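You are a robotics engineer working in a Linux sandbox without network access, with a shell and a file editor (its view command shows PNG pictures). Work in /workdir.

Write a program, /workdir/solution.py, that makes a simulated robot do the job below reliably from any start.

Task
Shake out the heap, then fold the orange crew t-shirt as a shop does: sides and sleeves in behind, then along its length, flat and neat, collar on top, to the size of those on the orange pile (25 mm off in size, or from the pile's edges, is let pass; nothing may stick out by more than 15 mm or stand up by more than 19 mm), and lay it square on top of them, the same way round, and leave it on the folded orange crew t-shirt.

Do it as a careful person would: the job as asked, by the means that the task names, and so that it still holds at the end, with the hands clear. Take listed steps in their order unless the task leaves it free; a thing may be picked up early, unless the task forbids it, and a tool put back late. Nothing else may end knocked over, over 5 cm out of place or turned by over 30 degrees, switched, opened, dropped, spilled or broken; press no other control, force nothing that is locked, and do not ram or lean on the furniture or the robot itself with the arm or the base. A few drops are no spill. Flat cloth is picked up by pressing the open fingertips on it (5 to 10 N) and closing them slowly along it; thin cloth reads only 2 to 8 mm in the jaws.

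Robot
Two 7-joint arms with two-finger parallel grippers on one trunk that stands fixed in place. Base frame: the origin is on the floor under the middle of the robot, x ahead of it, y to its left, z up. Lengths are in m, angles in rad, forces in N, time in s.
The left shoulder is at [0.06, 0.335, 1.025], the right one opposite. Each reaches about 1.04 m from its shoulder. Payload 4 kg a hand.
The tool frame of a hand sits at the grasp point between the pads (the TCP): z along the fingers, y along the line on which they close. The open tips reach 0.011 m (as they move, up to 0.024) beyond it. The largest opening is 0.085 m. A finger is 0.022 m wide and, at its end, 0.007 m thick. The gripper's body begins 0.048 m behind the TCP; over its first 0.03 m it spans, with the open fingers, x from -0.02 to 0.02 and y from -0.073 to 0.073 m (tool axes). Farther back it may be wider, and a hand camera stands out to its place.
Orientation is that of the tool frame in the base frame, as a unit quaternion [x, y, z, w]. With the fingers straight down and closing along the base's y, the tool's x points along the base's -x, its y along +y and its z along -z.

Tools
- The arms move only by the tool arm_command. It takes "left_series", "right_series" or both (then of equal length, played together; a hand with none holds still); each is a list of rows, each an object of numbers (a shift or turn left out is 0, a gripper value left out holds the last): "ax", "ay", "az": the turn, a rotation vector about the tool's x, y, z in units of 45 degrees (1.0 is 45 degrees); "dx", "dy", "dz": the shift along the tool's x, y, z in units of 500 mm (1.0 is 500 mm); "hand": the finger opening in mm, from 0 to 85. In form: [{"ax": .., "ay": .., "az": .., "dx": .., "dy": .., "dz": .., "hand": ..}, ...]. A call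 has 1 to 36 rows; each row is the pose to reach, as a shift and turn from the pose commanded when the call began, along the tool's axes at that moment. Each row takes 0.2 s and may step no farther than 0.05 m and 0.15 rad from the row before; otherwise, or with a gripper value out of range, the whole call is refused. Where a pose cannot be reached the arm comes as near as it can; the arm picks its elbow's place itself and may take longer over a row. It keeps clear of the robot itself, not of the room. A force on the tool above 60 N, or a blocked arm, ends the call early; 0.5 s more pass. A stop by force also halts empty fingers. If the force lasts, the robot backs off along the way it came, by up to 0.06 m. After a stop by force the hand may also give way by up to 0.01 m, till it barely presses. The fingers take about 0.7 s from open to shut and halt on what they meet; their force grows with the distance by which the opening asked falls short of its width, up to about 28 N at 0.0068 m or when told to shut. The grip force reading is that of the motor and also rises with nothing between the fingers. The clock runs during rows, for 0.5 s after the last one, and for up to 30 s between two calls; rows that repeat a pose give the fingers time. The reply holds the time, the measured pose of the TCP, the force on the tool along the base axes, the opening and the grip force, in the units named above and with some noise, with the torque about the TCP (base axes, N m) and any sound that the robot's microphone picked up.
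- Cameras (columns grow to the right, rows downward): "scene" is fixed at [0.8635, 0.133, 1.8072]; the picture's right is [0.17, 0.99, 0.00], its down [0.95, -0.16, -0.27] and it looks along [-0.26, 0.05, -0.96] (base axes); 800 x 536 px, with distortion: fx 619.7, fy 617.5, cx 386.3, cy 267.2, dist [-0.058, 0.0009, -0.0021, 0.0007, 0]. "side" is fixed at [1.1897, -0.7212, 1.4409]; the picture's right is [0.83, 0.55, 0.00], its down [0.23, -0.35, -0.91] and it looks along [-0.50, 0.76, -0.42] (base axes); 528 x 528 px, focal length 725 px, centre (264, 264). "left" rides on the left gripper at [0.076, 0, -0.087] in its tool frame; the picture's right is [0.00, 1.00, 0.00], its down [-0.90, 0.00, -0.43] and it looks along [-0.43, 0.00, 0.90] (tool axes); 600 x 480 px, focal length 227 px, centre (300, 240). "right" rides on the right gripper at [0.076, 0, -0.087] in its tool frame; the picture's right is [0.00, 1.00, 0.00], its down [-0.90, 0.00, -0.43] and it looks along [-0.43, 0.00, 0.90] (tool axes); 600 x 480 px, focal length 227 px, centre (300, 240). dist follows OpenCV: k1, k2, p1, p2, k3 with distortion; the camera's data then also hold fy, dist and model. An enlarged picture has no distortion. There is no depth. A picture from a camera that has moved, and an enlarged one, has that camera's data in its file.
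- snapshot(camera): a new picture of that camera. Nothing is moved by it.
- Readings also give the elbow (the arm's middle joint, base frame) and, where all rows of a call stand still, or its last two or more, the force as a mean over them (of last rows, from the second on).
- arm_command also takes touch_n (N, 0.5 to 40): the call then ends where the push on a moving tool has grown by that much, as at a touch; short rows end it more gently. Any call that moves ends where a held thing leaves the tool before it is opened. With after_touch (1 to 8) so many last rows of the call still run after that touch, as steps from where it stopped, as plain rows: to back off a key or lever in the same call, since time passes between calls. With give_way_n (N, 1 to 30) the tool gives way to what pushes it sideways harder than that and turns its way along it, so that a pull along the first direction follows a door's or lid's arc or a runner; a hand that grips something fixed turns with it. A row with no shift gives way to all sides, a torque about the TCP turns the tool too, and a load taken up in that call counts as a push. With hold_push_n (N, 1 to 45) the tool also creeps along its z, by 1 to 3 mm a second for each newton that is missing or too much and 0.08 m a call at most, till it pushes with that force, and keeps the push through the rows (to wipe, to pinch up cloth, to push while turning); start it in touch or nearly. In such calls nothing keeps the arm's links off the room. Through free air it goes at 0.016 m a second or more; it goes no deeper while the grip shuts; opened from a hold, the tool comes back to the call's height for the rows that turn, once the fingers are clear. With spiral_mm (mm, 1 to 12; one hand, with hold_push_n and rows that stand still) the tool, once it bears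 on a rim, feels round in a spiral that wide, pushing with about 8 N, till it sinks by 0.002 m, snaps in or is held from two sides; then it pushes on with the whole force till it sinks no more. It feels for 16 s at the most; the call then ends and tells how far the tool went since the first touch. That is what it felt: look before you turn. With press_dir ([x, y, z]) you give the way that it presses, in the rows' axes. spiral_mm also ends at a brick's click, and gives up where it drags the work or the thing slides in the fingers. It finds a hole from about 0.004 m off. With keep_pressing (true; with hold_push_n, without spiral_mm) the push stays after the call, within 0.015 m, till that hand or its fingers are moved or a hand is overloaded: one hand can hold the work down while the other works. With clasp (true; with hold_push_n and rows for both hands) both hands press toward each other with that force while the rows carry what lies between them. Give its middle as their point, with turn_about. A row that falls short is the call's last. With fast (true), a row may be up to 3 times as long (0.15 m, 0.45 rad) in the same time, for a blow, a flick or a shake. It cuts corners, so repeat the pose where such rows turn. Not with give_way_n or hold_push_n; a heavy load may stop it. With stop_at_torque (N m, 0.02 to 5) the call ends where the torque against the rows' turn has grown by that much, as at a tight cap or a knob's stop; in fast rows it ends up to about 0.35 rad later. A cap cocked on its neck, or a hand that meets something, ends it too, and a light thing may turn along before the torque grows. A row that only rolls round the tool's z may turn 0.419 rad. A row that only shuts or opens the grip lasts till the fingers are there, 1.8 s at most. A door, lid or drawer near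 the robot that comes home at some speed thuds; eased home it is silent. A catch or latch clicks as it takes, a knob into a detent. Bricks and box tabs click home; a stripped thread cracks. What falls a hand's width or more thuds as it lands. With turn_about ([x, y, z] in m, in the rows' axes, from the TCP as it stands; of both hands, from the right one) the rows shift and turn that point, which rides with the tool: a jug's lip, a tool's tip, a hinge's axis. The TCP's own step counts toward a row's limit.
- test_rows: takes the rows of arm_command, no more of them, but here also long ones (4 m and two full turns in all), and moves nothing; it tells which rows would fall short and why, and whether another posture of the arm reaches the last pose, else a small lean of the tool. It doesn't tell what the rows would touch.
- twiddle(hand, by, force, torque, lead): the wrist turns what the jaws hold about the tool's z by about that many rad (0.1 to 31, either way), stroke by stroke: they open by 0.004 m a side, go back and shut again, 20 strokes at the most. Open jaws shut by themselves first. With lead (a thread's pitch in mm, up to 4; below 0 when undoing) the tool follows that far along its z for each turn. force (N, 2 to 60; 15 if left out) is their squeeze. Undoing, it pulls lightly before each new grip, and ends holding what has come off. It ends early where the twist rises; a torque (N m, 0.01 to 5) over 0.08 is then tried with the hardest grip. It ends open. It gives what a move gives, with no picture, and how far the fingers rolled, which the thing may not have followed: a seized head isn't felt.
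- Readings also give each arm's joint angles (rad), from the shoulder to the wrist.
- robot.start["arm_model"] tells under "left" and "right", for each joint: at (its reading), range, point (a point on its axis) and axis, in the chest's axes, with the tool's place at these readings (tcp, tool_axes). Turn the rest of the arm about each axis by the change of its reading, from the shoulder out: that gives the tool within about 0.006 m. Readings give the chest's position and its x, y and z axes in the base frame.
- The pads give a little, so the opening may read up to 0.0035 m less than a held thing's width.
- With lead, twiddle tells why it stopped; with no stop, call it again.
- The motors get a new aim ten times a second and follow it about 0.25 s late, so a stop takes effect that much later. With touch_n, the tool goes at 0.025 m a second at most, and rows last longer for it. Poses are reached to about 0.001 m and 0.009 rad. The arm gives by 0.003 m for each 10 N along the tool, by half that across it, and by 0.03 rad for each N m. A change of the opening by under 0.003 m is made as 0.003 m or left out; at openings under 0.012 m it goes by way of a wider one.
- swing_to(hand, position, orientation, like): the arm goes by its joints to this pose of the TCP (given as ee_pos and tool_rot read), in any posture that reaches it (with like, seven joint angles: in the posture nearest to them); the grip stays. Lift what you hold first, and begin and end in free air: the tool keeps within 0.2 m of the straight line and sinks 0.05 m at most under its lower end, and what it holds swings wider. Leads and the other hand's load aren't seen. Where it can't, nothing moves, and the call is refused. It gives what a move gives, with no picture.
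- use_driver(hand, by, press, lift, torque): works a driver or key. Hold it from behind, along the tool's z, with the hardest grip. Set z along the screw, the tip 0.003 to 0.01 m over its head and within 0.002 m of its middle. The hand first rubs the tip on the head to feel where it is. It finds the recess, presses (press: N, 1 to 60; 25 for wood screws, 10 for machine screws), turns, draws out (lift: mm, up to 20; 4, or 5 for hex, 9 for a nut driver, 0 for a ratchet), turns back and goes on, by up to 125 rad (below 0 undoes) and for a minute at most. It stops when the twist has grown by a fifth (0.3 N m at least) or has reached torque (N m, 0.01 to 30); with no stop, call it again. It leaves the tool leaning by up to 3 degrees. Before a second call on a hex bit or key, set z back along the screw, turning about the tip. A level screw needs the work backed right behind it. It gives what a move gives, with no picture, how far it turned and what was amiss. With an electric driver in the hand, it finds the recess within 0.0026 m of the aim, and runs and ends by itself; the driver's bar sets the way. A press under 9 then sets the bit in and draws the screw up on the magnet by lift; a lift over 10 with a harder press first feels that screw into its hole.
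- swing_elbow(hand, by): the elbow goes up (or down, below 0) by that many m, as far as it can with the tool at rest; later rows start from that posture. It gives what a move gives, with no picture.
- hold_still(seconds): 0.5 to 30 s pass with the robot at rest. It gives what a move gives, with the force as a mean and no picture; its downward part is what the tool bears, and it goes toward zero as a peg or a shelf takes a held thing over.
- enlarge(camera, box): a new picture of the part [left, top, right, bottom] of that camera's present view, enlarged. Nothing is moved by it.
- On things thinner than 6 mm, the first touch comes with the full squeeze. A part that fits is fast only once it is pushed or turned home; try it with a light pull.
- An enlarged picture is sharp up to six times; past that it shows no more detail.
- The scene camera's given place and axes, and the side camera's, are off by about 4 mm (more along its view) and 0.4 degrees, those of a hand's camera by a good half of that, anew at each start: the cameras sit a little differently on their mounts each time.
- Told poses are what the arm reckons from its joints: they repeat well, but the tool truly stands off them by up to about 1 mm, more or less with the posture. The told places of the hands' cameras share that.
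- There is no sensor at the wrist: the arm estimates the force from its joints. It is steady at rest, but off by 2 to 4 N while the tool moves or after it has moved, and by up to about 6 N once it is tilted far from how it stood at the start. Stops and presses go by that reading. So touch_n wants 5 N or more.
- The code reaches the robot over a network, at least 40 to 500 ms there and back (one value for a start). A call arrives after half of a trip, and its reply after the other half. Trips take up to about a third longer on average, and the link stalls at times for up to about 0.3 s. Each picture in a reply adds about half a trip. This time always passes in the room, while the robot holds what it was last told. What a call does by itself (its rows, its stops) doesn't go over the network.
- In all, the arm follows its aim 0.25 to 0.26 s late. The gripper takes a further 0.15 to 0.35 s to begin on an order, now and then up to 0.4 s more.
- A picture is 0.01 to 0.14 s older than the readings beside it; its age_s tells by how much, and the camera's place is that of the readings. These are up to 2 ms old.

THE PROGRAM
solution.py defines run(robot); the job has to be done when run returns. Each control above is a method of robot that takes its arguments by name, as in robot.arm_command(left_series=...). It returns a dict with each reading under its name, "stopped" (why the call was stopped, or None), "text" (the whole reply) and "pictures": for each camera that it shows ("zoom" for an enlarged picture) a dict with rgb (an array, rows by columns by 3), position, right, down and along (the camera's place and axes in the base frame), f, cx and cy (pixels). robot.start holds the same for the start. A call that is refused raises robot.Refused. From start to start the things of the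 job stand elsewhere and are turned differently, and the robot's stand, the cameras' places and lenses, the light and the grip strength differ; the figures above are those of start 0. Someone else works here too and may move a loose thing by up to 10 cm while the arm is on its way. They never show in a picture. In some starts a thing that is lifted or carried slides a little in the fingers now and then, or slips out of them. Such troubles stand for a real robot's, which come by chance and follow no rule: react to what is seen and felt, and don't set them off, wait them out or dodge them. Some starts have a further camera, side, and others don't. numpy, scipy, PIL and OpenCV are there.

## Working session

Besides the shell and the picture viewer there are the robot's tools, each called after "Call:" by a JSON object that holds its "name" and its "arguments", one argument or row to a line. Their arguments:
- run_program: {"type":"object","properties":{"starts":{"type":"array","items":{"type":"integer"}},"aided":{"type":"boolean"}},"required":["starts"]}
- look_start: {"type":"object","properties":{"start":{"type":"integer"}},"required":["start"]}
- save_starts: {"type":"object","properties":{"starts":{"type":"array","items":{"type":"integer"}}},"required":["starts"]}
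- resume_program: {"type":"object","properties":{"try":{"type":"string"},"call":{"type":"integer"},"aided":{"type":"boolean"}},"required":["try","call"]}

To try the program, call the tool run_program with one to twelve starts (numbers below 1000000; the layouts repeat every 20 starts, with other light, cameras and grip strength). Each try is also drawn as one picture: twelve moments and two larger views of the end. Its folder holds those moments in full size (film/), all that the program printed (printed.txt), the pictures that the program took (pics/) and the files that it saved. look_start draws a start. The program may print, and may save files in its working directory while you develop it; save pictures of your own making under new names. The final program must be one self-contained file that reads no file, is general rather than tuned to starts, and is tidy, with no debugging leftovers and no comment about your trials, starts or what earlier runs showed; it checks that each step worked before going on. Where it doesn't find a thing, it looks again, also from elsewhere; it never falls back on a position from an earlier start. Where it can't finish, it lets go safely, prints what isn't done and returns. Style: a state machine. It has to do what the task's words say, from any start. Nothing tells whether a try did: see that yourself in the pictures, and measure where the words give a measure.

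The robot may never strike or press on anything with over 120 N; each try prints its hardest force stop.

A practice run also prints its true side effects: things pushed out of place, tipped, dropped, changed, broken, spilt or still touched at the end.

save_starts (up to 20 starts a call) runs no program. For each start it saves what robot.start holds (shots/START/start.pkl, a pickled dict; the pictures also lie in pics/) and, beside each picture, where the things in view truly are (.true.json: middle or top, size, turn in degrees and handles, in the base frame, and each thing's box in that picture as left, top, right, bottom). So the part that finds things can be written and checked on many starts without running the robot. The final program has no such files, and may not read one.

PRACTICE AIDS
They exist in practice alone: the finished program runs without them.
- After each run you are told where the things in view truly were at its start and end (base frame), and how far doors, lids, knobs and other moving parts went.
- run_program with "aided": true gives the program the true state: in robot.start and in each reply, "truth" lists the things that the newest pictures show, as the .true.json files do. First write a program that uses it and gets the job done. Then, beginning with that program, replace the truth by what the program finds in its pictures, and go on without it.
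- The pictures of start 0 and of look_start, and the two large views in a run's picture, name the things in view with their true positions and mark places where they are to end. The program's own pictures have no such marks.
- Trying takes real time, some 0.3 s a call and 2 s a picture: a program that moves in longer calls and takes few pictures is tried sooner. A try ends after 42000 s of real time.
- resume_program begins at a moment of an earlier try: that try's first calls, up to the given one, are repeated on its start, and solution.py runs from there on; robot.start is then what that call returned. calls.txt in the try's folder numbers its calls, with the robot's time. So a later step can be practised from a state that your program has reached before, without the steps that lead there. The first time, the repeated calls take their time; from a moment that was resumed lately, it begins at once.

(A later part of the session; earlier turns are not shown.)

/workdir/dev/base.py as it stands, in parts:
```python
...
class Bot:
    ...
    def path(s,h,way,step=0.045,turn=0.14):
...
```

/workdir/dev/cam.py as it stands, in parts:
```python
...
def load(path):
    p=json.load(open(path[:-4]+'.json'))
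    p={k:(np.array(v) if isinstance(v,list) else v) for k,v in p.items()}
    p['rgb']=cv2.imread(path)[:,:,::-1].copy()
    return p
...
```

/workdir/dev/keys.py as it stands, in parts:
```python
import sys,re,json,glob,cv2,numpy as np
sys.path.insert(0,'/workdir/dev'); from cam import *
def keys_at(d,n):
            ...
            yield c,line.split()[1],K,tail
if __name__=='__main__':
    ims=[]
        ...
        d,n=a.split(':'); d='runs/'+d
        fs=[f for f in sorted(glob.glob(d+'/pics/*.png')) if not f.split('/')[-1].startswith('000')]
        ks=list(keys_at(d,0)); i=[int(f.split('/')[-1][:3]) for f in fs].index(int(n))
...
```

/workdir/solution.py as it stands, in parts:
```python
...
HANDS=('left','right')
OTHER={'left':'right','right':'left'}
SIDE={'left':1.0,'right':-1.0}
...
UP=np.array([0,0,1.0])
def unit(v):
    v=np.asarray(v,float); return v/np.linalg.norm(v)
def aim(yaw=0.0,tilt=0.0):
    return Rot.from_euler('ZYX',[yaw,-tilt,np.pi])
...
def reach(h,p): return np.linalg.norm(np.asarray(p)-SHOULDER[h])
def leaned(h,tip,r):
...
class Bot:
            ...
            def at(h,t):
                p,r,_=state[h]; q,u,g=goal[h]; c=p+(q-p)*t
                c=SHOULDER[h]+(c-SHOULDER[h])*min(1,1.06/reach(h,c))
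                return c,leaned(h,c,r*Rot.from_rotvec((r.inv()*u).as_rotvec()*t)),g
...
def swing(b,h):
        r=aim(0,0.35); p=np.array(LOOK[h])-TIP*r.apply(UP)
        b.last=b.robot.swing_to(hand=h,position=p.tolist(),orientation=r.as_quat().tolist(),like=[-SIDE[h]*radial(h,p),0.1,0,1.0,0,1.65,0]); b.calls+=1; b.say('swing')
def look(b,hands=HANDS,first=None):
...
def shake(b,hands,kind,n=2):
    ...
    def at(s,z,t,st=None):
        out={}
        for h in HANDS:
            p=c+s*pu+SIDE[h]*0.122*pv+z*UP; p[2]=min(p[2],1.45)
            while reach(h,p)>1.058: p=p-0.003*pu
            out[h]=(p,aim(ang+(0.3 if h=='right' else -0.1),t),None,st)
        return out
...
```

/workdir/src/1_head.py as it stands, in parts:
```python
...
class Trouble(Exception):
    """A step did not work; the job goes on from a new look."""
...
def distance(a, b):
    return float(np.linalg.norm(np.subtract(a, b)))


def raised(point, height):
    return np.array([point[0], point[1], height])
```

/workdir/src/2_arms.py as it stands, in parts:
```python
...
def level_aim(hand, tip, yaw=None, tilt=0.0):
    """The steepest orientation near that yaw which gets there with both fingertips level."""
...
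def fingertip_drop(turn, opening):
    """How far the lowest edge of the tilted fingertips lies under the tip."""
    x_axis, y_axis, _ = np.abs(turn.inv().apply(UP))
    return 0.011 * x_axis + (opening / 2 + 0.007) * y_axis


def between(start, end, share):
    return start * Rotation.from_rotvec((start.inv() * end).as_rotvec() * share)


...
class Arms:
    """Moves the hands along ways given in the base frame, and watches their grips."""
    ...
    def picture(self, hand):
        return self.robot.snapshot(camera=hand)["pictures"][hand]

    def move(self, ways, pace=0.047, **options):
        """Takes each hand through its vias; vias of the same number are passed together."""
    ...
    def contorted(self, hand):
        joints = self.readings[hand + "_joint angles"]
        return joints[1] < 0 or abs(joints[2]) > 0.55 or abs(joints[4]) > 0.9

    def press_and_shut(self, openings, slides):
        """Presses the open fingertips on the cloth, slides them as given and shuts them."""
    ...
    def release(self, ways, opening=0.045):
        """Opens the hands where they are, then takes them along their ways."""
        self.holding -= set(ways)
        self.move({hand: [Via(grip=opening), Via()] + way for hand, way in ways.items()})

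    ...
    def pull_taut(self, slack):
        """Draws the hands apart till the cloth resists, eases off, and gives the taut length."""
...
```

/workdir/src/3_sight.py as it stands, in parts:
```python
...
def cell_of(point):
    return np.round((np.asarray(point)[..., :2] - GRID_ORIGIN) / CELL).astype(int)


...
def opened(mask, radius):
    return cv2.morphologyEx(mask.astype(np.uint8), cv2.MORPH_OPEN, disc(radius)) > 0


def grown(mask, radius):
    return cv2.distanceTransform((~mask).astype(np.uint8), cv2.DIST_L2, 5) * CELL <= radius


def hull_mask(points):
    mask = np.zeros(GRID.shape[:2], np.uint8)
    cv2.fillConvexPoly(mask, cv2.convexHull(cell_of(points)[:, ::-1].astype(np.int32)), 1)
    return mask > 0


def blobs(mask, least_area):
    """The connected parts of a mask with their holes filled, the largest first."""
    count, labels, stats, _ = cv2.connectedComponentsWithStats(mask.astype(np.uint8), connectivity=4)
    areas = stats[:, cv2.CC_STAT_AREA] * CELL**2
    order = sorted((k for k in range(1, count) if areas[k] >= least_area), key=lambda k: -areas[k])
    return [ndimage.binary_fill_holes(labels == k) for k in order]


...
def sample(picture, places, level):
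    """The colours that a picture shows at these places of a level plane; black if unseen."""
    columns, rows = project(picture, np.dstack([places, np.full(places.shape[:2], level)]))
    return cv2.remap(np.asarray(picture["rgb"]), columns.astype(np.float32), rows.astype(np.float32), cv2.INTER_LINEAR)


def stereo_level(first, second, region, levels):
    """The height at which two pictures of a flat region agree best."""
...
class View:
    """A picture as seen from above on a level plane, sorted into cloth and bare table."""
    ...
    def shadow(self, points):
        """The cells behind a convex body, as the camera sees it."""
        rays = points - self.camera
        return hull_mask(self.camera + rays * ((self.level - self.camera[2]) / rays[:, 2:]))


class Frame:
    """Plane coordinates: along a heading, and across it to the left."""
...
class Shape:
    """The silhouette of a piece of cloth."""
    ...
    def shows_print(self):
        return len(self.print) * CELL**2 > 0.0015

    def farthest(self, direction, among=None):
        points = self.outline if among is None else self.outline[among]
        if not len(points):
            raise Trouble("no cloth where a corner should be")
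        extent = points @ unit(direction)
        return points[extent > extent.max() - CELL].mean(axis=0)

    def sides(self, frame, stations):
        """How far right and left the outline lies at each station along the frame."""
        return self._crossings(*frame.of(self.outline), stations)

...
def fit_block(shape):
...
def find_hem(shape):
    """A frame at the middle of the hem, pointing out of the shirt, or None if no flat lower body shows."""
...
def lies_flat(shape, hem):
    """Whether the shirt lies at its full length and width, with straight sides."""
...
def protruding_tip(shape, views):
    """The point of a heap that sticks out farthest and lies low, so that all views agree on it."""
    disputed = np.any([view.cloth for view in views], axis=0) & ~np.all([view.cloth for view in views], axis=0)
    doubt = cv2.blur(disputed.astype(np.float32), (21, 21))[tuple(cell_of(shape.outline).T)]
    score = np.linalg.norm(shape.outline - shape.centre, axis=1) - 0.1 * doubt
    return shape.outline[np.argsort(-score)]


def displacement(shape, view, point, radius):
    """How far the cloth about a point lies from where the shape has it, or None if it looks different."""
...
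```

```bash
cd /workdir/src && cat > 4_scene.py <<'EOF'
class Scene:
    """The table, the pile and the shirt, as last seen."""

    def __init__(self, pictures):
        views = [View(picture, 0.75) for picture in pictures.values()]
        tops = blobs(views[0].bare & views[1].bare, 0.1)
        if not tops:
            raise Trouble("the table is not in view")
        free = tops[0] & ~grown(views[0].cloth | views[1].cloth, 0.04)
        self.level = stereo_level(*pictures.values(), free, (0.68, 0.82))
        bare = np.any([opened(View(picture, self.level).bare, 0.006) for picture in pictures.values()], axis=0)
        top = blobs(bare, 0.1)[0]
        self.table = hull_mask(GRID[top])
        self.near_edge = np.median([GRID[column, 0, 0].min() for column in self.table.T if column.any()])
        self.pile = self.shirt = None
        self.pile_level = self.level + 0.045
        self.pictures, self.views = {}, {}

    def update(self, pictures):
        self.pictures = pictures
        self.views = {hand: self.view(picture) for hand, picture in pictures.items()}
        if "left" in pictures:
            self.find_pile(pictures["left"])
        self.shirt = self.find_shirt([self.views.get("right") or self.views["left"]])

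    def view(self, picture):
        return View(picture, self.level + 0.005)

    def find_pile(self, picture):
        """Takes the pile from this picture if it shows there on its own; tells whether it does."""
        view = View(picture, self.pile_level)
        found = []
        for mask in blobs(view.cloth & grown(self.table, 0.05), 0.06):
            shape = Shape(mask, view)
            short, long = sorted(cv2.minAreaRect(shape.outline.astype(np.float32))[1])
            known = self.pile is None or distance(shape.centre, self.pile_centre()) < 0.17
            if known and 0.24 < short < 0.36 and 0.33 < long < 0.44 and shape.area > 0.85 * short * long:
                found.append(fit_block(shape))
        if found:
            self.pile = found[0]
        return bool(found)

    def pile_centre(self):
        return self.pile.frame.at(self.pile.length / 2, 0)

    def pile_corners(self, margin):
        frame, length, width = self.pile
        return np.array([frame.at(along, side * (width / 2 + margin))
                         for along in (-margin, length + margin) for side in (-1, 1)])

    def find_shirt(self, views):
        """The largest piece of cloth beside the pile that all these views show."""
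        if self.pile is None:
            return None
        box = np.array([raised(corner, level) for corner in self.pile_corners(0.02)
                        for level in (self.level, self.pile_level)])
        cloth = grown(self.table, 0.08)
        for view in views:
            cloth = cloth & view.cloth & ~view.shadow(box)
        pieces = blobs(cloth, 0.004)
        return Shape(pieces[0], views[0]) if pieces else None

    def clear_of_edges(self, points, margin=0.02):
        """Whether fingers can be set down at these places: on the table and off the pile."""
        blocked = grown(~self.table, margin) | hull_mask(self.pile_corners(0.05))
        return ~blocked[tuple(cell_of(points).T)]

    def lane(self):
        """The y along which the shirt is laid: as near the pile as its sleeves allow."""
        near_right, _, far_right, _ = self.pile_corners(0.0)
        return float(np.clip(min(near_right[1] - 0.35, far_right[1] - 0.3), -0.14, -0.06))


EOF
cat > 5_job.py <<'EOF'
# ---------------------------------------------------------------------------- job

SIDE_BITE = {"left": 0.025, "right": 0.025}
SLEEVE_BITE = {"left": 0.03, "right": 0.03}
SIDE_WIPE = {"left": 0.013, "right": 0.013}
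SIDE_ROLL = {"left": 0.0, "right": 0.0}
TOP_BITE, TOP_YAW, TOP_WIPE, TOP_DROP, TOP_ARC = 0.028, -np.pi / 2, 0.026, 0.026, 1.0
CARRY_SLIDE, CARRY_INSET, CARRY_BACK, CARRY_WIPE = 0.012, 0.012, 0.025, 0.022

# Where and how a hand pinches. It slides so while it presses; goal is for the step that follows.
Spot = namedtuple("Spot", "place turn opening slide goal", defaults=(0.045, np.zeros(3), None))


class Job:
    """The state machine. Each state is a method that returns the next one."""

    def __init__(self, robot):
        self.robot = robot
        self.arms = Arms(robot)
        self.scene = None
        self.shaken = False
        self.picker, self.wanted = "right", None
        self.sleeve_hand = None
        self.picks = self.trails = self.spreads = self.troubles = 0
        self.hem = self.half_body = self.full_length = None

    def run(self):
        state = self.begin
        while state:
            try:
                state = state()
            except (Trouble, self.robot.Refused) as trouble:
                print("%s: %s" % (state.__name__, trouble))
                self.troubles += 1
                state = self.recover if self.troubles < 10 and self.scene else None

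    # ------------------------------------------------------------ looking and pinching

    def table(self, point, height=0.0):
        return raised(point, self.scene.level + height)

    def look(self, hands=HANDS, letting_go=None, opening=0.045):
        """Looks at the table with these hands, after some have let go along the given ways."""
        ways = {hand: list((letting_go or {}).get(hand, [])) for hand in hands}
        steps = max(map(len, ways.values()))
        for hand, way in ways.items():
            way += [Via()] * (steps - len(way))
            way += [Via(np.array(LOOKOUT[hand]), aim(0, 0.35), OPEN, 0.13)]
        if letting_go:
            self.arms.release(ways, opening)
        elif any(distance(self.arms.tip(hand), LOOKOUT[hand]) > 0.02 for hand in hands):
            self.arms.move(ways)
        for hand in hands:
            if self.arms.contorted(hand):
                self.arms.swing(hand, LOOKOUT[hand])
        self.scene.update({hand: self.arms.picture(hand) for hand in hands})
        if self.scene.shirt is None:
            raise Trouble("the shirt is not in view")

    def lifted(self, hand, height=0.08):
        return Via(self.arms.tip(hand) + height * UP, pace=0.045)

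    def grasp(self, plan):
        """Pinches at the spots that the plan gives for the last look. Looks and tries again if need be."""
        lookers = [hand for hand in HANDS if hand not in self.arms.holding]
        deeper, wary = 0.0, True
        for _ in range(4):
            spots = plan(deeper)
            low = {hand: self.table(spot.place, fingertip_drop(spot.turn, spot.opening)) for hand, spot in spots.items()}
            self.arms.move({hand: [Via(low[hand] - 0.07 * spot.turn.apply(UP) + 0.04 * UP, spot.turn, spot.opening)]
                            for hand, spot in spots.items()}, 0.11)
            shifts = {hand: displacement(self.scene.shirt, self.scene.view(self.arms.picture(hand)), spot.place, 0.05)
                      for hand, spot in spots.items()}
            if wary and any(shift is None for shift in shifts.values()):
                wary = False
                self.look(lookers)
                continue
            for hand, shift in shifts.items():
                if shift is not None:
                    low[hand][:2] += shift
            self.arms.move({hand: [Via(low[hand] + 0.025 * UP), Via(low[hand] + 0.002 * UP, pace=0.012)] for hand in spots})
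            self.arms.press_and_shut({hand: spot.opening for hand, spot in spots.items()},
                                     {hand: spot.slide for hand, spot in spots.items()})
            self.arms.holding |= set(spots)
            try:
                self.arms.move({hand: [Via(self.arms.tip(hand) + 0.022 * UP, grip=0.0)] for hand in spots})
                return spots
            except Slipped:
                if not self.arms.holding >= set(HANDS) - set(lookers):
                    raise
            deeper += 0.007
            self.look(lookers, {hand: [self.lifted(hand)] for hand in spots})
        raise Trouble("the cloth would not be pinched")

    def corner_spot(self, hand, corner, inset, yaw=None):
        points = self.scene.shirt.points
        nearby = points[np.linalg.norm(points - corner, axis=1) < 0.04]
        place = corner + inset * unit(nearby.mean(axis=0) - corner)
        if reach(hand, self.table(place)) > PINCH_REACH + 0.02 or not self.scene.clear_of_edges(place, 0.005):
            raise Trouble("a corner lies out of the %s hand's reach" % hand)
        return Spot(place, level_aim(hand, self.table(place), yaw))

    def hold_up(self, spread, height, middle, tilt):
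        """Raises the cloth between both hands, side by side."""
        self.arms.move({hand: [self.lifted(hand, 0.06),
                               Via(self.table((0.62, middle + SIDE[hand] * spread / 2), height), aim(0, tilt))]
                        for hand in HANDS}, 0.11)

    def draw(self, stations, spread, middle):
        """Takes both hands side by side through stations of x, height, tilt and pace."""
        self.arms.move({hand: [Via(self.table((x, middle + SIDE[hand] * spread / 2), height), aim(0, tilt), None, pace)
                               for x, height, tilt, pace in stations] for hand in HANDS})

    def lay_toward_robot(self, drop, far, near, spread, middle):
        """Lets the lowest part of the hanging cloth land far out, and lays the rest toward the robot."""
        self.draw([(far + 0.02, drop + 0.05, 1.3, 0.08), (far, drop - 0.03, 1.3, 0.05), (near, 0.025, 0.2, 0.06)],
                  spread, middle)

    def middle_for(self, spread):
        """The y about which hands this far apart keep clear of the pile."""
        return min(self.scene.lane(), self.scene.pile_corners(0.0)[:, 1].min() - 0.04 - spread / 2)

    # ------------------------------------------------------------ states: from the heap to a flat shirt

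    def begin(self):
        for hand in reversed(HANDS):
            self.arms.swing(hand, LOOKOUT[hand])
        pictures = {hand: self.arms.picture(hand) for hand in HANDS}
        self.scene = Scene(pictures)
        self.scene.update(pictures)
        self.measure_pile()
        self.look()
        return self.survey

    def survey(self):
        """Decides from the last look how to go on."""
        shirt = self.scene.shirt
        hem = find_hem(shirt) if self.shaken else None
        if hem is None or self.spreads >= 3:
            return self.pick
        if lies_flat(shirt, hem):
            if shirt.shows_print():
                self.picker, self.wanted = "right", self.sleeve_tip(hem, "left")
                return self.pick
            place = (self.scene.near_edge + SHOULDER_FROM_HEM, self.scene.lane())
            if abs(hem.heading) < 0.12 and np.all(np.abs(hem.origin - place) < (0.035, 0.05)):
                return self.fold_sides
        return self.spread

    def pick(self):
        """Pinches a point of the heap that sticks out."""
        self.picks += 1
        self.trails = self.spreads = 0
        if self.picks > 5:
            print("Not done: the shirt could not be spread out and folded.")
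            return None
        hand, wanted = self.picker, self.wanted
        self.picker, self.wanted = "right", None

        def plan(deeper):
            views = list(self.scene.views.values())
            tips = protruding_tip(self.scene.find_shirt(views) or self.scene.shirt, views)
            if wanted is not None:
                tips = tips[np.argsort(np.linalg.norm(tips - wanted, axis=1))]
            usable = self.scene.clear_of_edges(tips) & [reach(hand, self.table(tip)) < PINCH_REACH for tip in tips]
            if not usable.any():
                self.picker = OTHER[hand]
                raise Trouble("no edge of the shirt is within the %s hand's reach" % hand)
            return {hand: self.corner_spot(hand, tips[usable][0], 0.014 + deeper)}

        self.grasp(plan)
        self.sleeve_hand = hand
        return self.trail

    def trail(self):
        """Shakes the shirt out by one hand, trails its lowest point on the table and pinches that."""
        self.trails += 1
        (hand,) = self.arms.holding
        free, side, lane = OTHER[hand], SIDE[hand], self.scene.lane()
        aside = Via(self.table((0.5, lane - side * 0.52), 0.45), aim(0, 0.35), OPEN)
        self.arms.move({hand: [self.lifted(hand, 0.06), Via(self.table((0.66, lane - side * 0.12), 0.88), aim(-0.4 * side, 0.9))],
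                        free: [Via(), aside]}, 0.12)
        self.arms.shake(2)
        self.shaken = True
        self.arms.move({hand: [Via(self.table((0.65, lane), 0.8)),
                               Via(self.table((0.63, lane + side * 0.28), 0.56), aim(0, 0.5)),
                               Via(self.table((0.62, lane + side * 0.38), 0.52)),
                               Via(self.table((0.6, lane + side * 0.48), 0.42), aim(0, 0.3))],
                        free: [Via(), Via(np.array(LOOKOUT[free]) - (0, side * 0.12, 0))]}, 0.06)
        self.look([free])
        self.grasp(lambda deeper: {free: self.corner_spot(free, self.scene.shirt.farthest((0, -side)), 0.012 + deeper)})
        return lambda: self.span(hand)

    def span(self, first):
        """Stretches the shirt along its diagonal and lays it down, so that the free sleeve points away."""
        self.hold_up(min(self.arms.spread(), 0.7), 0.66, self.scene.lane() - 0.05, 0.6)
        length = self.arms.pull_taut(DIAGONAL + 0.05 - self.arms.spread())
        if length < DIAGONAL - 0.09 and self.trails < 3:
            self.sleeve_hand = OTHER[self.sleeve_hand]
            self.arms.release({first: [Via(self.arms.tip(first) + (-0.08, SIDE[first] * 0.08, 0.03))]}, 0.06)
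            return self.trail
        self.arms.shake(1)
        spread = length - 0.03
        self.lay_toward_robot(0.5, 0.88, self.scene.near_edge + 0.03, spread, self.middle_for(spread))
        return self.hang_by_sleeves

    def hang_by_sleeves(self):
        """Exchanges the hem corner for the free sleeve, and lays the body down from the sleeves."""
        keeper, free = self.sleeve_hand, OTHER[self.sleeve_hand]
        kept, left_off = self.arms.tip(keeper)[:2], self.arms.tip(free)[:2]
        self.look([free], {free: [self.lifted(free)]})
        sleeve = self.scene.shirt.farthest((1, 0))
        if distance(sleeve, kept) < distance(sleeve, left_off) and self.trails < 3:
            self.look(HANDS, {keeper: [self.lifted(keeper)]})
            self.picker, self.wanted = keeper, sleeve
            return self.pick
        self.grasp(lambda deeper: {free: self.corner_spot(free, self.scene.shirt.farthest((1, 0)), 0.016 + deeper)})
        self.hold_up(min(self.arms.spread(), 0.62), 0.74, self.middle_for(0.68), 0.6)
        spread = self.arms.pull_taut(0.2) - 0.016
        self.arms.shake(2)
        self.lay_toward_robot(SLEEVE_FROM_HEM, 0.95, 0.47, spread, self.middle_for(spread))
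        self.look(HANDS, {hand: [self.lifted(hand)] for hand in HANDS})
        return self.survey

    def spread(self):
        """Takes the shirt by its hem and draws it flat over the table's near edge."""
        self.spreads += 1

        def plan(deeper):
            shirt = self.scene.shirt
            hem = find_hem(shirt)
            if hem is None:
                raise Trouble("the hem is not in view")
            at_hem = hem.of(shirt.outline)[0] > -0.15
            corners = sorted((shirt.farthest(hem.along + side * hem.across, at_hem) for side in (1, -1)),
                             key=lambda corner: -corner[1])
            return {hand: self.corner_spot(hand, corner, 0.019 + deeper, 0.0) for hand, corner in zip(HANDS, corners)}

        self.grasp(plan)
        self.sleeve_hand = None
        edge, lane = self.scene.near_edge, self.scene.lane()
        self.hold_up(min(self.arms.spread(), BODY_WIDTH - 0.06), 0.76, lane, 0.7)
        spread = self.arms.pull_taut(0.1) - 0.014
        self.arms.shake(2)
        end = edge + SHOULDER_FROM_HEM - 0.017
        self.draw([(edge - 0.04, 0.72, 0.3, 0.08), (edge - 0.03, 0.35, 0.1, 0.1), (edge + 0.1, 0.12, 0.1, 0.07),
                   (end - 0.12, 0.06, 0.6, 0.06), (end, 0.022, 0.9, 0.04)], spread, lane)
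        self.look(HANDS, {hand: [Via(self.arms.tip(hand) + (-0.02, 0, 0.08))] for hand in HANDS})
        return self.survey

    # ------------------------------------------------------------ states: folding

    def sleeve_tip(self, hem, side):
        shirt = self.scene.shirt
        along, _ = hem.of(shirt.outline)
        among = (along < -ARMPIT_FROM_HEM - 0.03) & self.scene.clear_of_edges(shirt.outline)
        return shirt.farthest(SIDE[side] * hem.across - 0.45 * hem.along, among)

    def hem_by_side(self, side):
        """The shirt's own frame, found anew from the hem and one unfolded side."""
        shirt, sign = self.scene.shirt, SIDE[side]
        along, across = self.hem.of(shirt.points)
        frame = Frame(self.hem.at(np.percentile(along, 99), np.median(across)), self.hem.heading)
        stations = np.linspace(-ARMPIT_FROM_HEM + 0.07, -0.06, 12)
        slope, offset = np.polyfit(stations, shirt.sides(frame, stations)[int(sign > 0)], 1)
        frame = Frame(frame.at(0, offset - sign * self.half_body), frame.heading + np.arctan(slope))
        return Frame(frame.at(np.median(shirt.ends(frame, np.linspace(-0.1, 0.1, 9))[1]), 0), frame.heading)

    def fold_sides(self):
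        shirt = self.scene.shirt
        self.hem = find_hem(shirt)
        self.half_body = np.median(np.abs(shirt.sides(self.hem, np.linspace(-0.3, -0.06, 12))))
        self.full_length = -self.hem.of(shirt.outline)[0].min()
        for side in HANDS:
            self.fold_side(side)
        return self.fold_length

    def fold_side(self, side):
        """Folds one side in: its own hand takes the hem corner, the other hand the sleeve."""
        sign, far, near = SIDE[side], side, OTHER[side]
        crease = self.scene.pile.width / 2
        wipe = SIDE_WIPE[side]

        def plan(deeper):
            hem = self.hem = self.hem_by_side(side)
            outward = sign * hem.across

            def spot(edge, turn, out, bite):
                place = edge + (0.01 - bite) / 2 * out
                held = sign * hem.of(edge - bite * out)[1]
                return Spot(place, turn, bite + 0.01, goal=(2 * crease - held - sign * hem.of(place)[1]) * outward)

            for inset in np.arange(0.025, 0.1, 0.004):
                edge = hem.at(-inset, self.scene.shirt.sides(hem, [-inset])[int(sign > 0), 0])
                corner = spot(edge, None, outward, SIDE_BITE[side] + deeper)
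                if (reach(far, self.table(corner.place)) < PINCH_REACH + 0.005
                        and reach(far, self.table(corner.place + corner.goal, 0.025)) < FULL_REACH - 0.012):
                    break
            tip = self.sleeve_tip(hem, side)
            turn = level_aim(near, self.table(tip), tilt=0.75)
            closing = turn.apply([0, 1, 0])[:2]
            return {far: corner._replace(turn=level_aim(far, self.table(corner.place), hem.heading)),
                    near: spot(tip, turn, closing * np.sign(closing @ outward), SLEEVE_BITE[side] + deeper)}

        ways, leaves = {}, {}
        for hand, spot in self.grasp(plan).items():
            start, travel = self.arms.tip(hand)[:2], np.linalg.norm(spot.goal)
            end = start + spot.goal
            turn = leaned(hand, self.table(end, 0.02), spot.turn)
            if hand == far:
                turn = turn * Rotation.from_rotvec([0, 0, sign * SIDE_ROLL[side]])
            low = fingertip_drop(turn, 0.03) + (0.004 if hand == near else 0.0)
            ways[hand] = [Via(self.table(start + 0.45 * spot.goal, 0.42 * travel + 0.02), between(spot.turn, turn, 0.5)),
                          Via(self.table(end, low + (wipe or 0.013)), turn)]
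            wiped = self.table(end + 0.05 * unit(spot.goal), low + (wipe or 0))
            leaves[hand] = ([Via(wiped, pace=0.018), Via(wiped + (-0.02, 0, 0.07))] if wipe and not (hand == far and SIDE_ROLL[side])
                            else [Via(), Via(self.table(end, 0.09) - (0.02, 0, 0))])
        self.arms.move(ways, 0.04)
        self.look(HANDS, leaves, 0.03)

    def fold_length(self):
        """Draws the strip toward the robot by its shoulders and folds them over onto the hem."""
        strip = None

        def plan(deeper):
            nonlocal strip
            strip = fit_block(self.scene.shirt)
            frame, bite, spots = strip.frame, TOP_BITE + deeper, {}
            for hand in HANDS:
                across = SIDE[hand] * (strip.width / 2 - (0.028 if TOP_YAW else 0.012))
                edge = self.scene.shirt.ends(frame, [across])[0, 0]
                on_table = self.scene.near_edge + 0.006 - frame.at(0, across)[0]
                if TOP_YAW:
                    held = max(edge + bite, on_table + 0.02)
                    place = frame.at(held - (bite + 0.01) / 2, across)
                else:
                    held = max(edge + 0.022, on_table + 0.018)
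                    place = frame.at(held - 0.008, across)
                spots[hand] = Spot(place, aim(frame.heading + TOP_YAW, 0.0 if TOP_YAW else 0.45), bite + 0.01,
                                   goal=(strip.length - held, across))
            return spots

        spots = self.grasp(plan)
        frame = strip.frame
        under = self.full_length - (self.scene.pile.length - 0.012)
        over = np.mean([spot.goal[0] for spot in spots.values()]) - under
        edge = self.scene.near_edge - frame.origin[0]

        def via(hand, along, height, turn=None):
            return Via(self.table(frame.at(along, spots[hand].goal[1]), height), turn)

        self.arms.move({hand: [via(hand, edge - 0.11, over - 0.01), via(hand, edge + 0.07 + 0.05 * (TOP_ARC < 1), TOP_ARC * (over - 0.01))]
                        for hand in HANDS}, 0.045)
        seen = self.scene.find_shirt([self.scene.view(self.arms.picture("right"))])
        if seen is None:
            raise Trouble("the strip is not in view")
        hem = np.median(seen.ends(frame, np.linspace(-0.06, 0.06, 7))[1])
        ends = {hand: hem + spot.goal[0] - 2 * under for hand, spot in spots.items()}
        self.arms.move({hand: [via(hand, end - 0.11, 0.1 * TOP_ARC + 0.01 + (TOP_DROP - 0.026) / 2, aim(frame.heading + TOP_YAW, 0.0)), via(hand, end, TOP_DROP)]
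                        for hand, end in ends.items()}, 0.04)
        if TOP_WIPE:
            leaves = {hand: [via(hand, end + 0.07, TOP_WIPE)._replace(pace=0.02), via(hand, end + 0.07, 0.1)] for hand, end in ends.items()}
        else:
            leaves = {hand: [via(hand, end + 0.03, 0.13)] for hand, end in ends.items()}
        self.look(HANDS, leaves, 0.03)
        return self.carry

    # ------------------------------------------------------------ states: onto the pile

    def over_pile(self):
        """A picture from straight above the pile."""
        turn = aim(0, 0.43)
        tip = self.table(self.scene.pile_centre(), 0.58) - turn.apply([0.076, 0, -0.087 - TCP_TO_TIP])
        self.arms.move({"left": [Via(tip, turn, OPEN)]}, 0.13)
        return self.arms.picture("left")

    def measure_pile(self):
        scene = self.scene
        aslant = scene.pictures["left"]
        if scene.pile is None:
            raise Trouble("the pile is not in view")
        above = self.over_pile()
        middle = hull_mask(scene.pile_corners(-0.06))
        scene.pile_level = stereo_level(above, aslant, middle, (scene.level + 0.01, scene.level + 0.15))
        if not scene.find_pile(above):
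            raise Trouble("the pile is not in view")
        scene.size = scene.pile

    def carry(self):
        """Takes the folded shirt by all its layers and draws it onto the pile."""
        scene = self.scene
        self.measure_pile()
        pile, top = scene.pile, scene.pile_level

        def plan(deeper):
            packet = fit_block(scene.shirt)
            spots = {}
            for hand in HANDS:
                sign = SIDE[hand]
                for along in self.full_length - packet.length - CARRY_BACK - np.arange(0, 0.08, 0.005):
                    edge = scene.shirt.sides(packet.frame, [along - 0.02, along, along + 0.015])[int(sign > 0)].mean()
                    across = edge - sign * (CARRY_INSET + deeper)
                    place = (along + (pile.length - packet.length) / 2, across - sign * (CARRY_SLIDE + 0.008))
                    if reach(hand, raised(pile.frame.at(*place), top + 0.02)) < FULL_REACH - 0.008:
                        break
                there = level_aim(hand, raised(pile.frame.at(*place), top + 0.015), pile.frame.heading, 0.3)
                fingers = there.apply(UP)
                turn = aim(np.arctan2(fingers[1], fingers[0]) + packet.frame.heading - pile.frame.heading,
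                           min(np.arccos(-fingers[2]), 0.95))
                spots[hand] = Spot(packet.frame.at(along, across), turn, 0.052,
                                   raised(-sign * CARRY_SLIDE * packet.frame.across, 0), (packet, along, place, there))
            return spots

        spots = self.grasp(plan)
        hang = max(spot.goal[1] for spot in spots.values())
        ways = {}
        for hand, spot in spots.items():
            packet, along, (end, across), there = spot.goal
            ahead = end - hang
            ways[hand] = [Via(self.table(packet.frame.at(along - hang + 0.03, across), hang + 0.01), pace=0.045),
                          Via(raised(packet.frame.at(along - hang + 0.01, across), top + hang + 0.04), pace=0.045),
                          Via(raised(pile.frame.at(ahead - 0.05, across), top + hang + 0.04), there, pace=0.06)]
        self.arms.move(ways)
        ways, leaves = {}, {}
        for hand, spot in spots.items():
            _, _, (end, across), there = spot.goal
            low = top + fingertip_drop(there, 0.05)
            ways[hand] = [Via(raised(pile.frame.at(end - hang - 0.05, across), top + hang - 0.015)),
                          Via(raised(pile.frame.at(end - 0.05, across), low + 0.04)),
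                          Via(raised(pile.frame.at(end, across), low + 0.008), pace=0.02)]
            wiped = raised(pile.frame.at(end, across + SIDE[hand] * 0.055), low + CARRY_WIPE)
            leaves[hand] = ([Via(raised(pile.frame.at(end, across), low + CARRY_WIPE)), Via(wiped, pace=0.018), Via(wiped + (-0.03, 0, 0.08))]
                            if CARRY_WIPE else [Via(raised(pile.frame.at(end - 0.02, across), low + 0.1))])
        self.arms.move(ways, 0.04)
        self.arms.release(leaves, 0.05)
        return self.inspect

    def inspect(self):
        self.arms.move({"right": [Via(np.array(LOOKOUT["right"]), aim(0, 0.35), OPEN)],
                        "left": [Via(self.arms.tip("left") + (-0.1, 0, 0.25), aim(0, 0.35), OPEN)]}, 0.12)
        self.over_pile()
        print("The shirt lies folded on the pile.")
        return None

    # ------------------------------------------------------------ state: after a mishap

    def recover(self):
        """Goes on with what one hand still holds, or else lets go and looks anew."""
        holding = sorted(self.arms.holding)
        if len(holding) == 1 and self.trails < 4:
            self.sleeve_hand = self.sleeve_hand or OTHER[holding[0]]
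            free = OTHER[holding[0]]
            self.arms.release({free: [self.lifted(free)]}, 0.06)
            return self.trail
        if holding:
            lane = self.scene.lane()
            self.arms.move({hand: [self.lifted(hand), Via(self.table((0.75, lane + SIDE[hand] * 0.15), 0.6), aim(0, 0.5)),
                                   Via(self.table((0.55, lane + SIDE[hand] * 0.15), 0.1))] for hand in holding}, 0.06)
        self.look(HANDS, {hand: [self.lifted(hand)] for hand in HANDS})
        return self.survey


def run(robot):
    Job(robot).run()
EOF
cat > /workdir/dev/build.sh <<'EOF'
#!/bin/bash
# build.sh [overlay]  -> solution.py
cd /workdir; cat src/[1-5]_*.py > /tmp/core.py
if [ -n "$1" ]; then cat /tmp/core.py "$@" > solution.py; else cp /tmp/core.py solution.py; fi
EOF
chmod +x /workdir/dev/build.sh; cd /workdir; dev/build.sh
cat > dev/t1.py <<'EOF'
import sys,glob,time,json
sys.path.insert(0,'/workdir/dev'); from cam import load
exec(open('/tmp/core.py').read())
def show(scene,marks,label,view='right'):
    im=sample(scene.pictures[view],GRID,scene.level+0.005)[:,:,::-1].copy()
    for p in scene.shirt.outline: im[tuple(cell_of(p))]=(0,255,0)
    for p in scene.shirt.print: im[tuple(cell_of(p))]=(255,0,255)
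    for p,c in marks: cv2.circle(im,tuple(int(x) for x in cell_of(p)[::-1]),3,c,-1)
    im=im[50:480,90:560][::-1,::-1].copy(); cv2.putText(im,label,(3,14),0,0.45,(255,255,255),1); return im
def sheet(ims,cols,out):
    ims=ims+[np.zeros_like(ims[0])]*(-len(ims)%cols)
    cv2.imwrite(out,np.vstack([np.hstack(ims[i:i+cols]) for i in range(0,len(ims),cols)]))
def pairs(d):
    fs=sorted(glob.glob(d+'/pics/*.png')); out=[]
    for a,b in zip(fs,fs[1:]):
        if a.endswith('left.png') and b.endswith('right.png') and '/000_' not in a:
            p,q=load(a),load(b)
            if min(p['position'][2],q['position'][2])>1.36 and max(p['position'][0],q['position'][0])<0.6: out.append((b.split('/')[-1][:3],dict(left=p,right=q)))
    return out
if __name__=='__main__':
    A=[];B=[]
    for k in (0,1,2,4,6,7,8,9,11,12,13,15):
        P=pairs(f'runs/007_start{k}'); t=time.time(); s=Scene(P[0][1]); t1=time.time(); s.update(P[0][1]); t2=time.time()
        vs=list(s.views.values()); tips=protruding_tip(s.find_shirt(vs),vs)
        print(k,'level %.3f near %.3f'%(s.level,s.near_edge),'pile',s.pile_centre().round(3),round(np.degrees(s.pile.frame.heading),1),round(s.pile.length,3),round(s.pile.width,3),'lane %.3f'%s.lane(),'tip',tips[0].round(3),'t %.2f %.2f'%(t1-t,t2-t1))
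        A.append(show(s,[(tips[0],(0,0,255))],str(k)))
        for n,p in P[1:3]:
            s.update(p); t=time.time(); h=find_hem(s.shirt); m=[]; lab='%d:%s'%(k,n)
            if h:
                m=[(h.origin,(255,0,0)),(h.at(-0.3,0),(255,0,0))]+[(s.shirt.farthest(h.along+x*h.across,h.of(s.shirt.outline)[0]>-0.15),(0,0,255)) for x in(1,-1)]
                lab+=' hem flat=%s L %.3f'%(lies_flat(s.shirt,h),-h.of(s.shirt.outline)[0].min())
            B.append(show(s,m,lab+' print=%s %.2fs'%(s.shirt.shows_print(),time.time()-t)))
    sheet(A,4,'view/a.png'); sheet(B[:12],4,'view/b.png'); sheet(B[12:],4,'view/c.png')
EOF
python3 dev/t1.py
```

```text
0 level 0.742 near 0.402 pile [0.712 0.421] 15.1 0.364 0.298 lane -0.120 tip [ 0.574 -0.104] t 0.43 0.11
1 level 0.730 near 0.402 pile [0.657 0.38 ] 1.8 0.363 0.302 lane -0.127 tip [0.734 0.126] t 0.34 0.10
2 level 0.735 near 0.390 pile [0.694 0.39 ] 10.7 0.361 0.295 lane -0.139 tip [ 0.59  -0.106] t 0.32 0.09
4 level 0.726 near 0.398 pile [0.706 0.453] 5.0 0.37 0.308 lane -0.066 tip [0.732 0.134] t 0.35 0.13
6 level 0.735 near 0.396 pile [0.644 0.436] 7.8 0.359 0.297 lane -0.085 tip [ 0.572 -0.106] t 0.33 0.10
7 level 0.748 near 0.400 pile [0.693 0.403] 8.6 0.351 0.289 lane -0.117 tip [ 0.574 -0.104] t 0.36 0.11
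8 level 0.746 near 0.396 pile [0.658 0.413] 16.6 0.353 0.288 lane -0.126 tip [ 0.574 -0.102] t 0.36 0.12
9 level 0.739 near 0.402 pile [0.701 0.443] -15.2 0.36 0.303 lane -0.060 tip [ 0.574 -0.106] t 0.37 0.12
11 level 0.724 near 0.396 pile [0.651 0.424] 16.6 0.37 0.304 lane -0.125 tip [ 0.578 -0.104] t 0.37 0.11
12 level 0.749 near 0.400 pile [0.702 0.397] -3.8 0.358 0.297 lane -0.089 tip [0.722 0.128] t 0.48 0.14
13 level 0.735 near 0.402 pile [0.689 0.4  ] 12.6 0.362 0.297 lane -0.135 tip [ 0.576 -0.104] t 0.44 0.13
15 level 0.759 near 0.400 pile [0.665 0.421] -19.4 0.348 0.291 lane -0.074 tip [0.704 0.122] t 0.37 0.12
```

```bash
cd /workdir; ls; ls dev src runs | head -120
```

```text
dev
pics
runs
shots
solution.py
src
start0
view
dev:
base.py
build.sh
cam.py
e1.py
e2.py
e3.py
e4.py
e5.py
keys.py
kin.py
lg.sh
lib.py
lj.sh
mock0.py
montage.py
t1.py
tops.py

runs:
002_start0
003_start1
003_start2
003_start3
003_start4
003_start7
003_start8
004_start0
004_start1
004_start11
004_start12
004_start13
004_start15
004_start2
004_start4
004_start6
004_start7
004_start8
004_start9
005_start0
005_start1
005_start4
005_start8
006_start0
006_start1
006_start12
006_start8
007_start0
007_start1
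007_start11
007_start12
007_start13
007_start15
007_start2
007_start4
007_start6
007_start7
007_start8
007_start9

src:
1_head.py
2_arms.py
3_sight.py
4_scene.py
5_job.py
```

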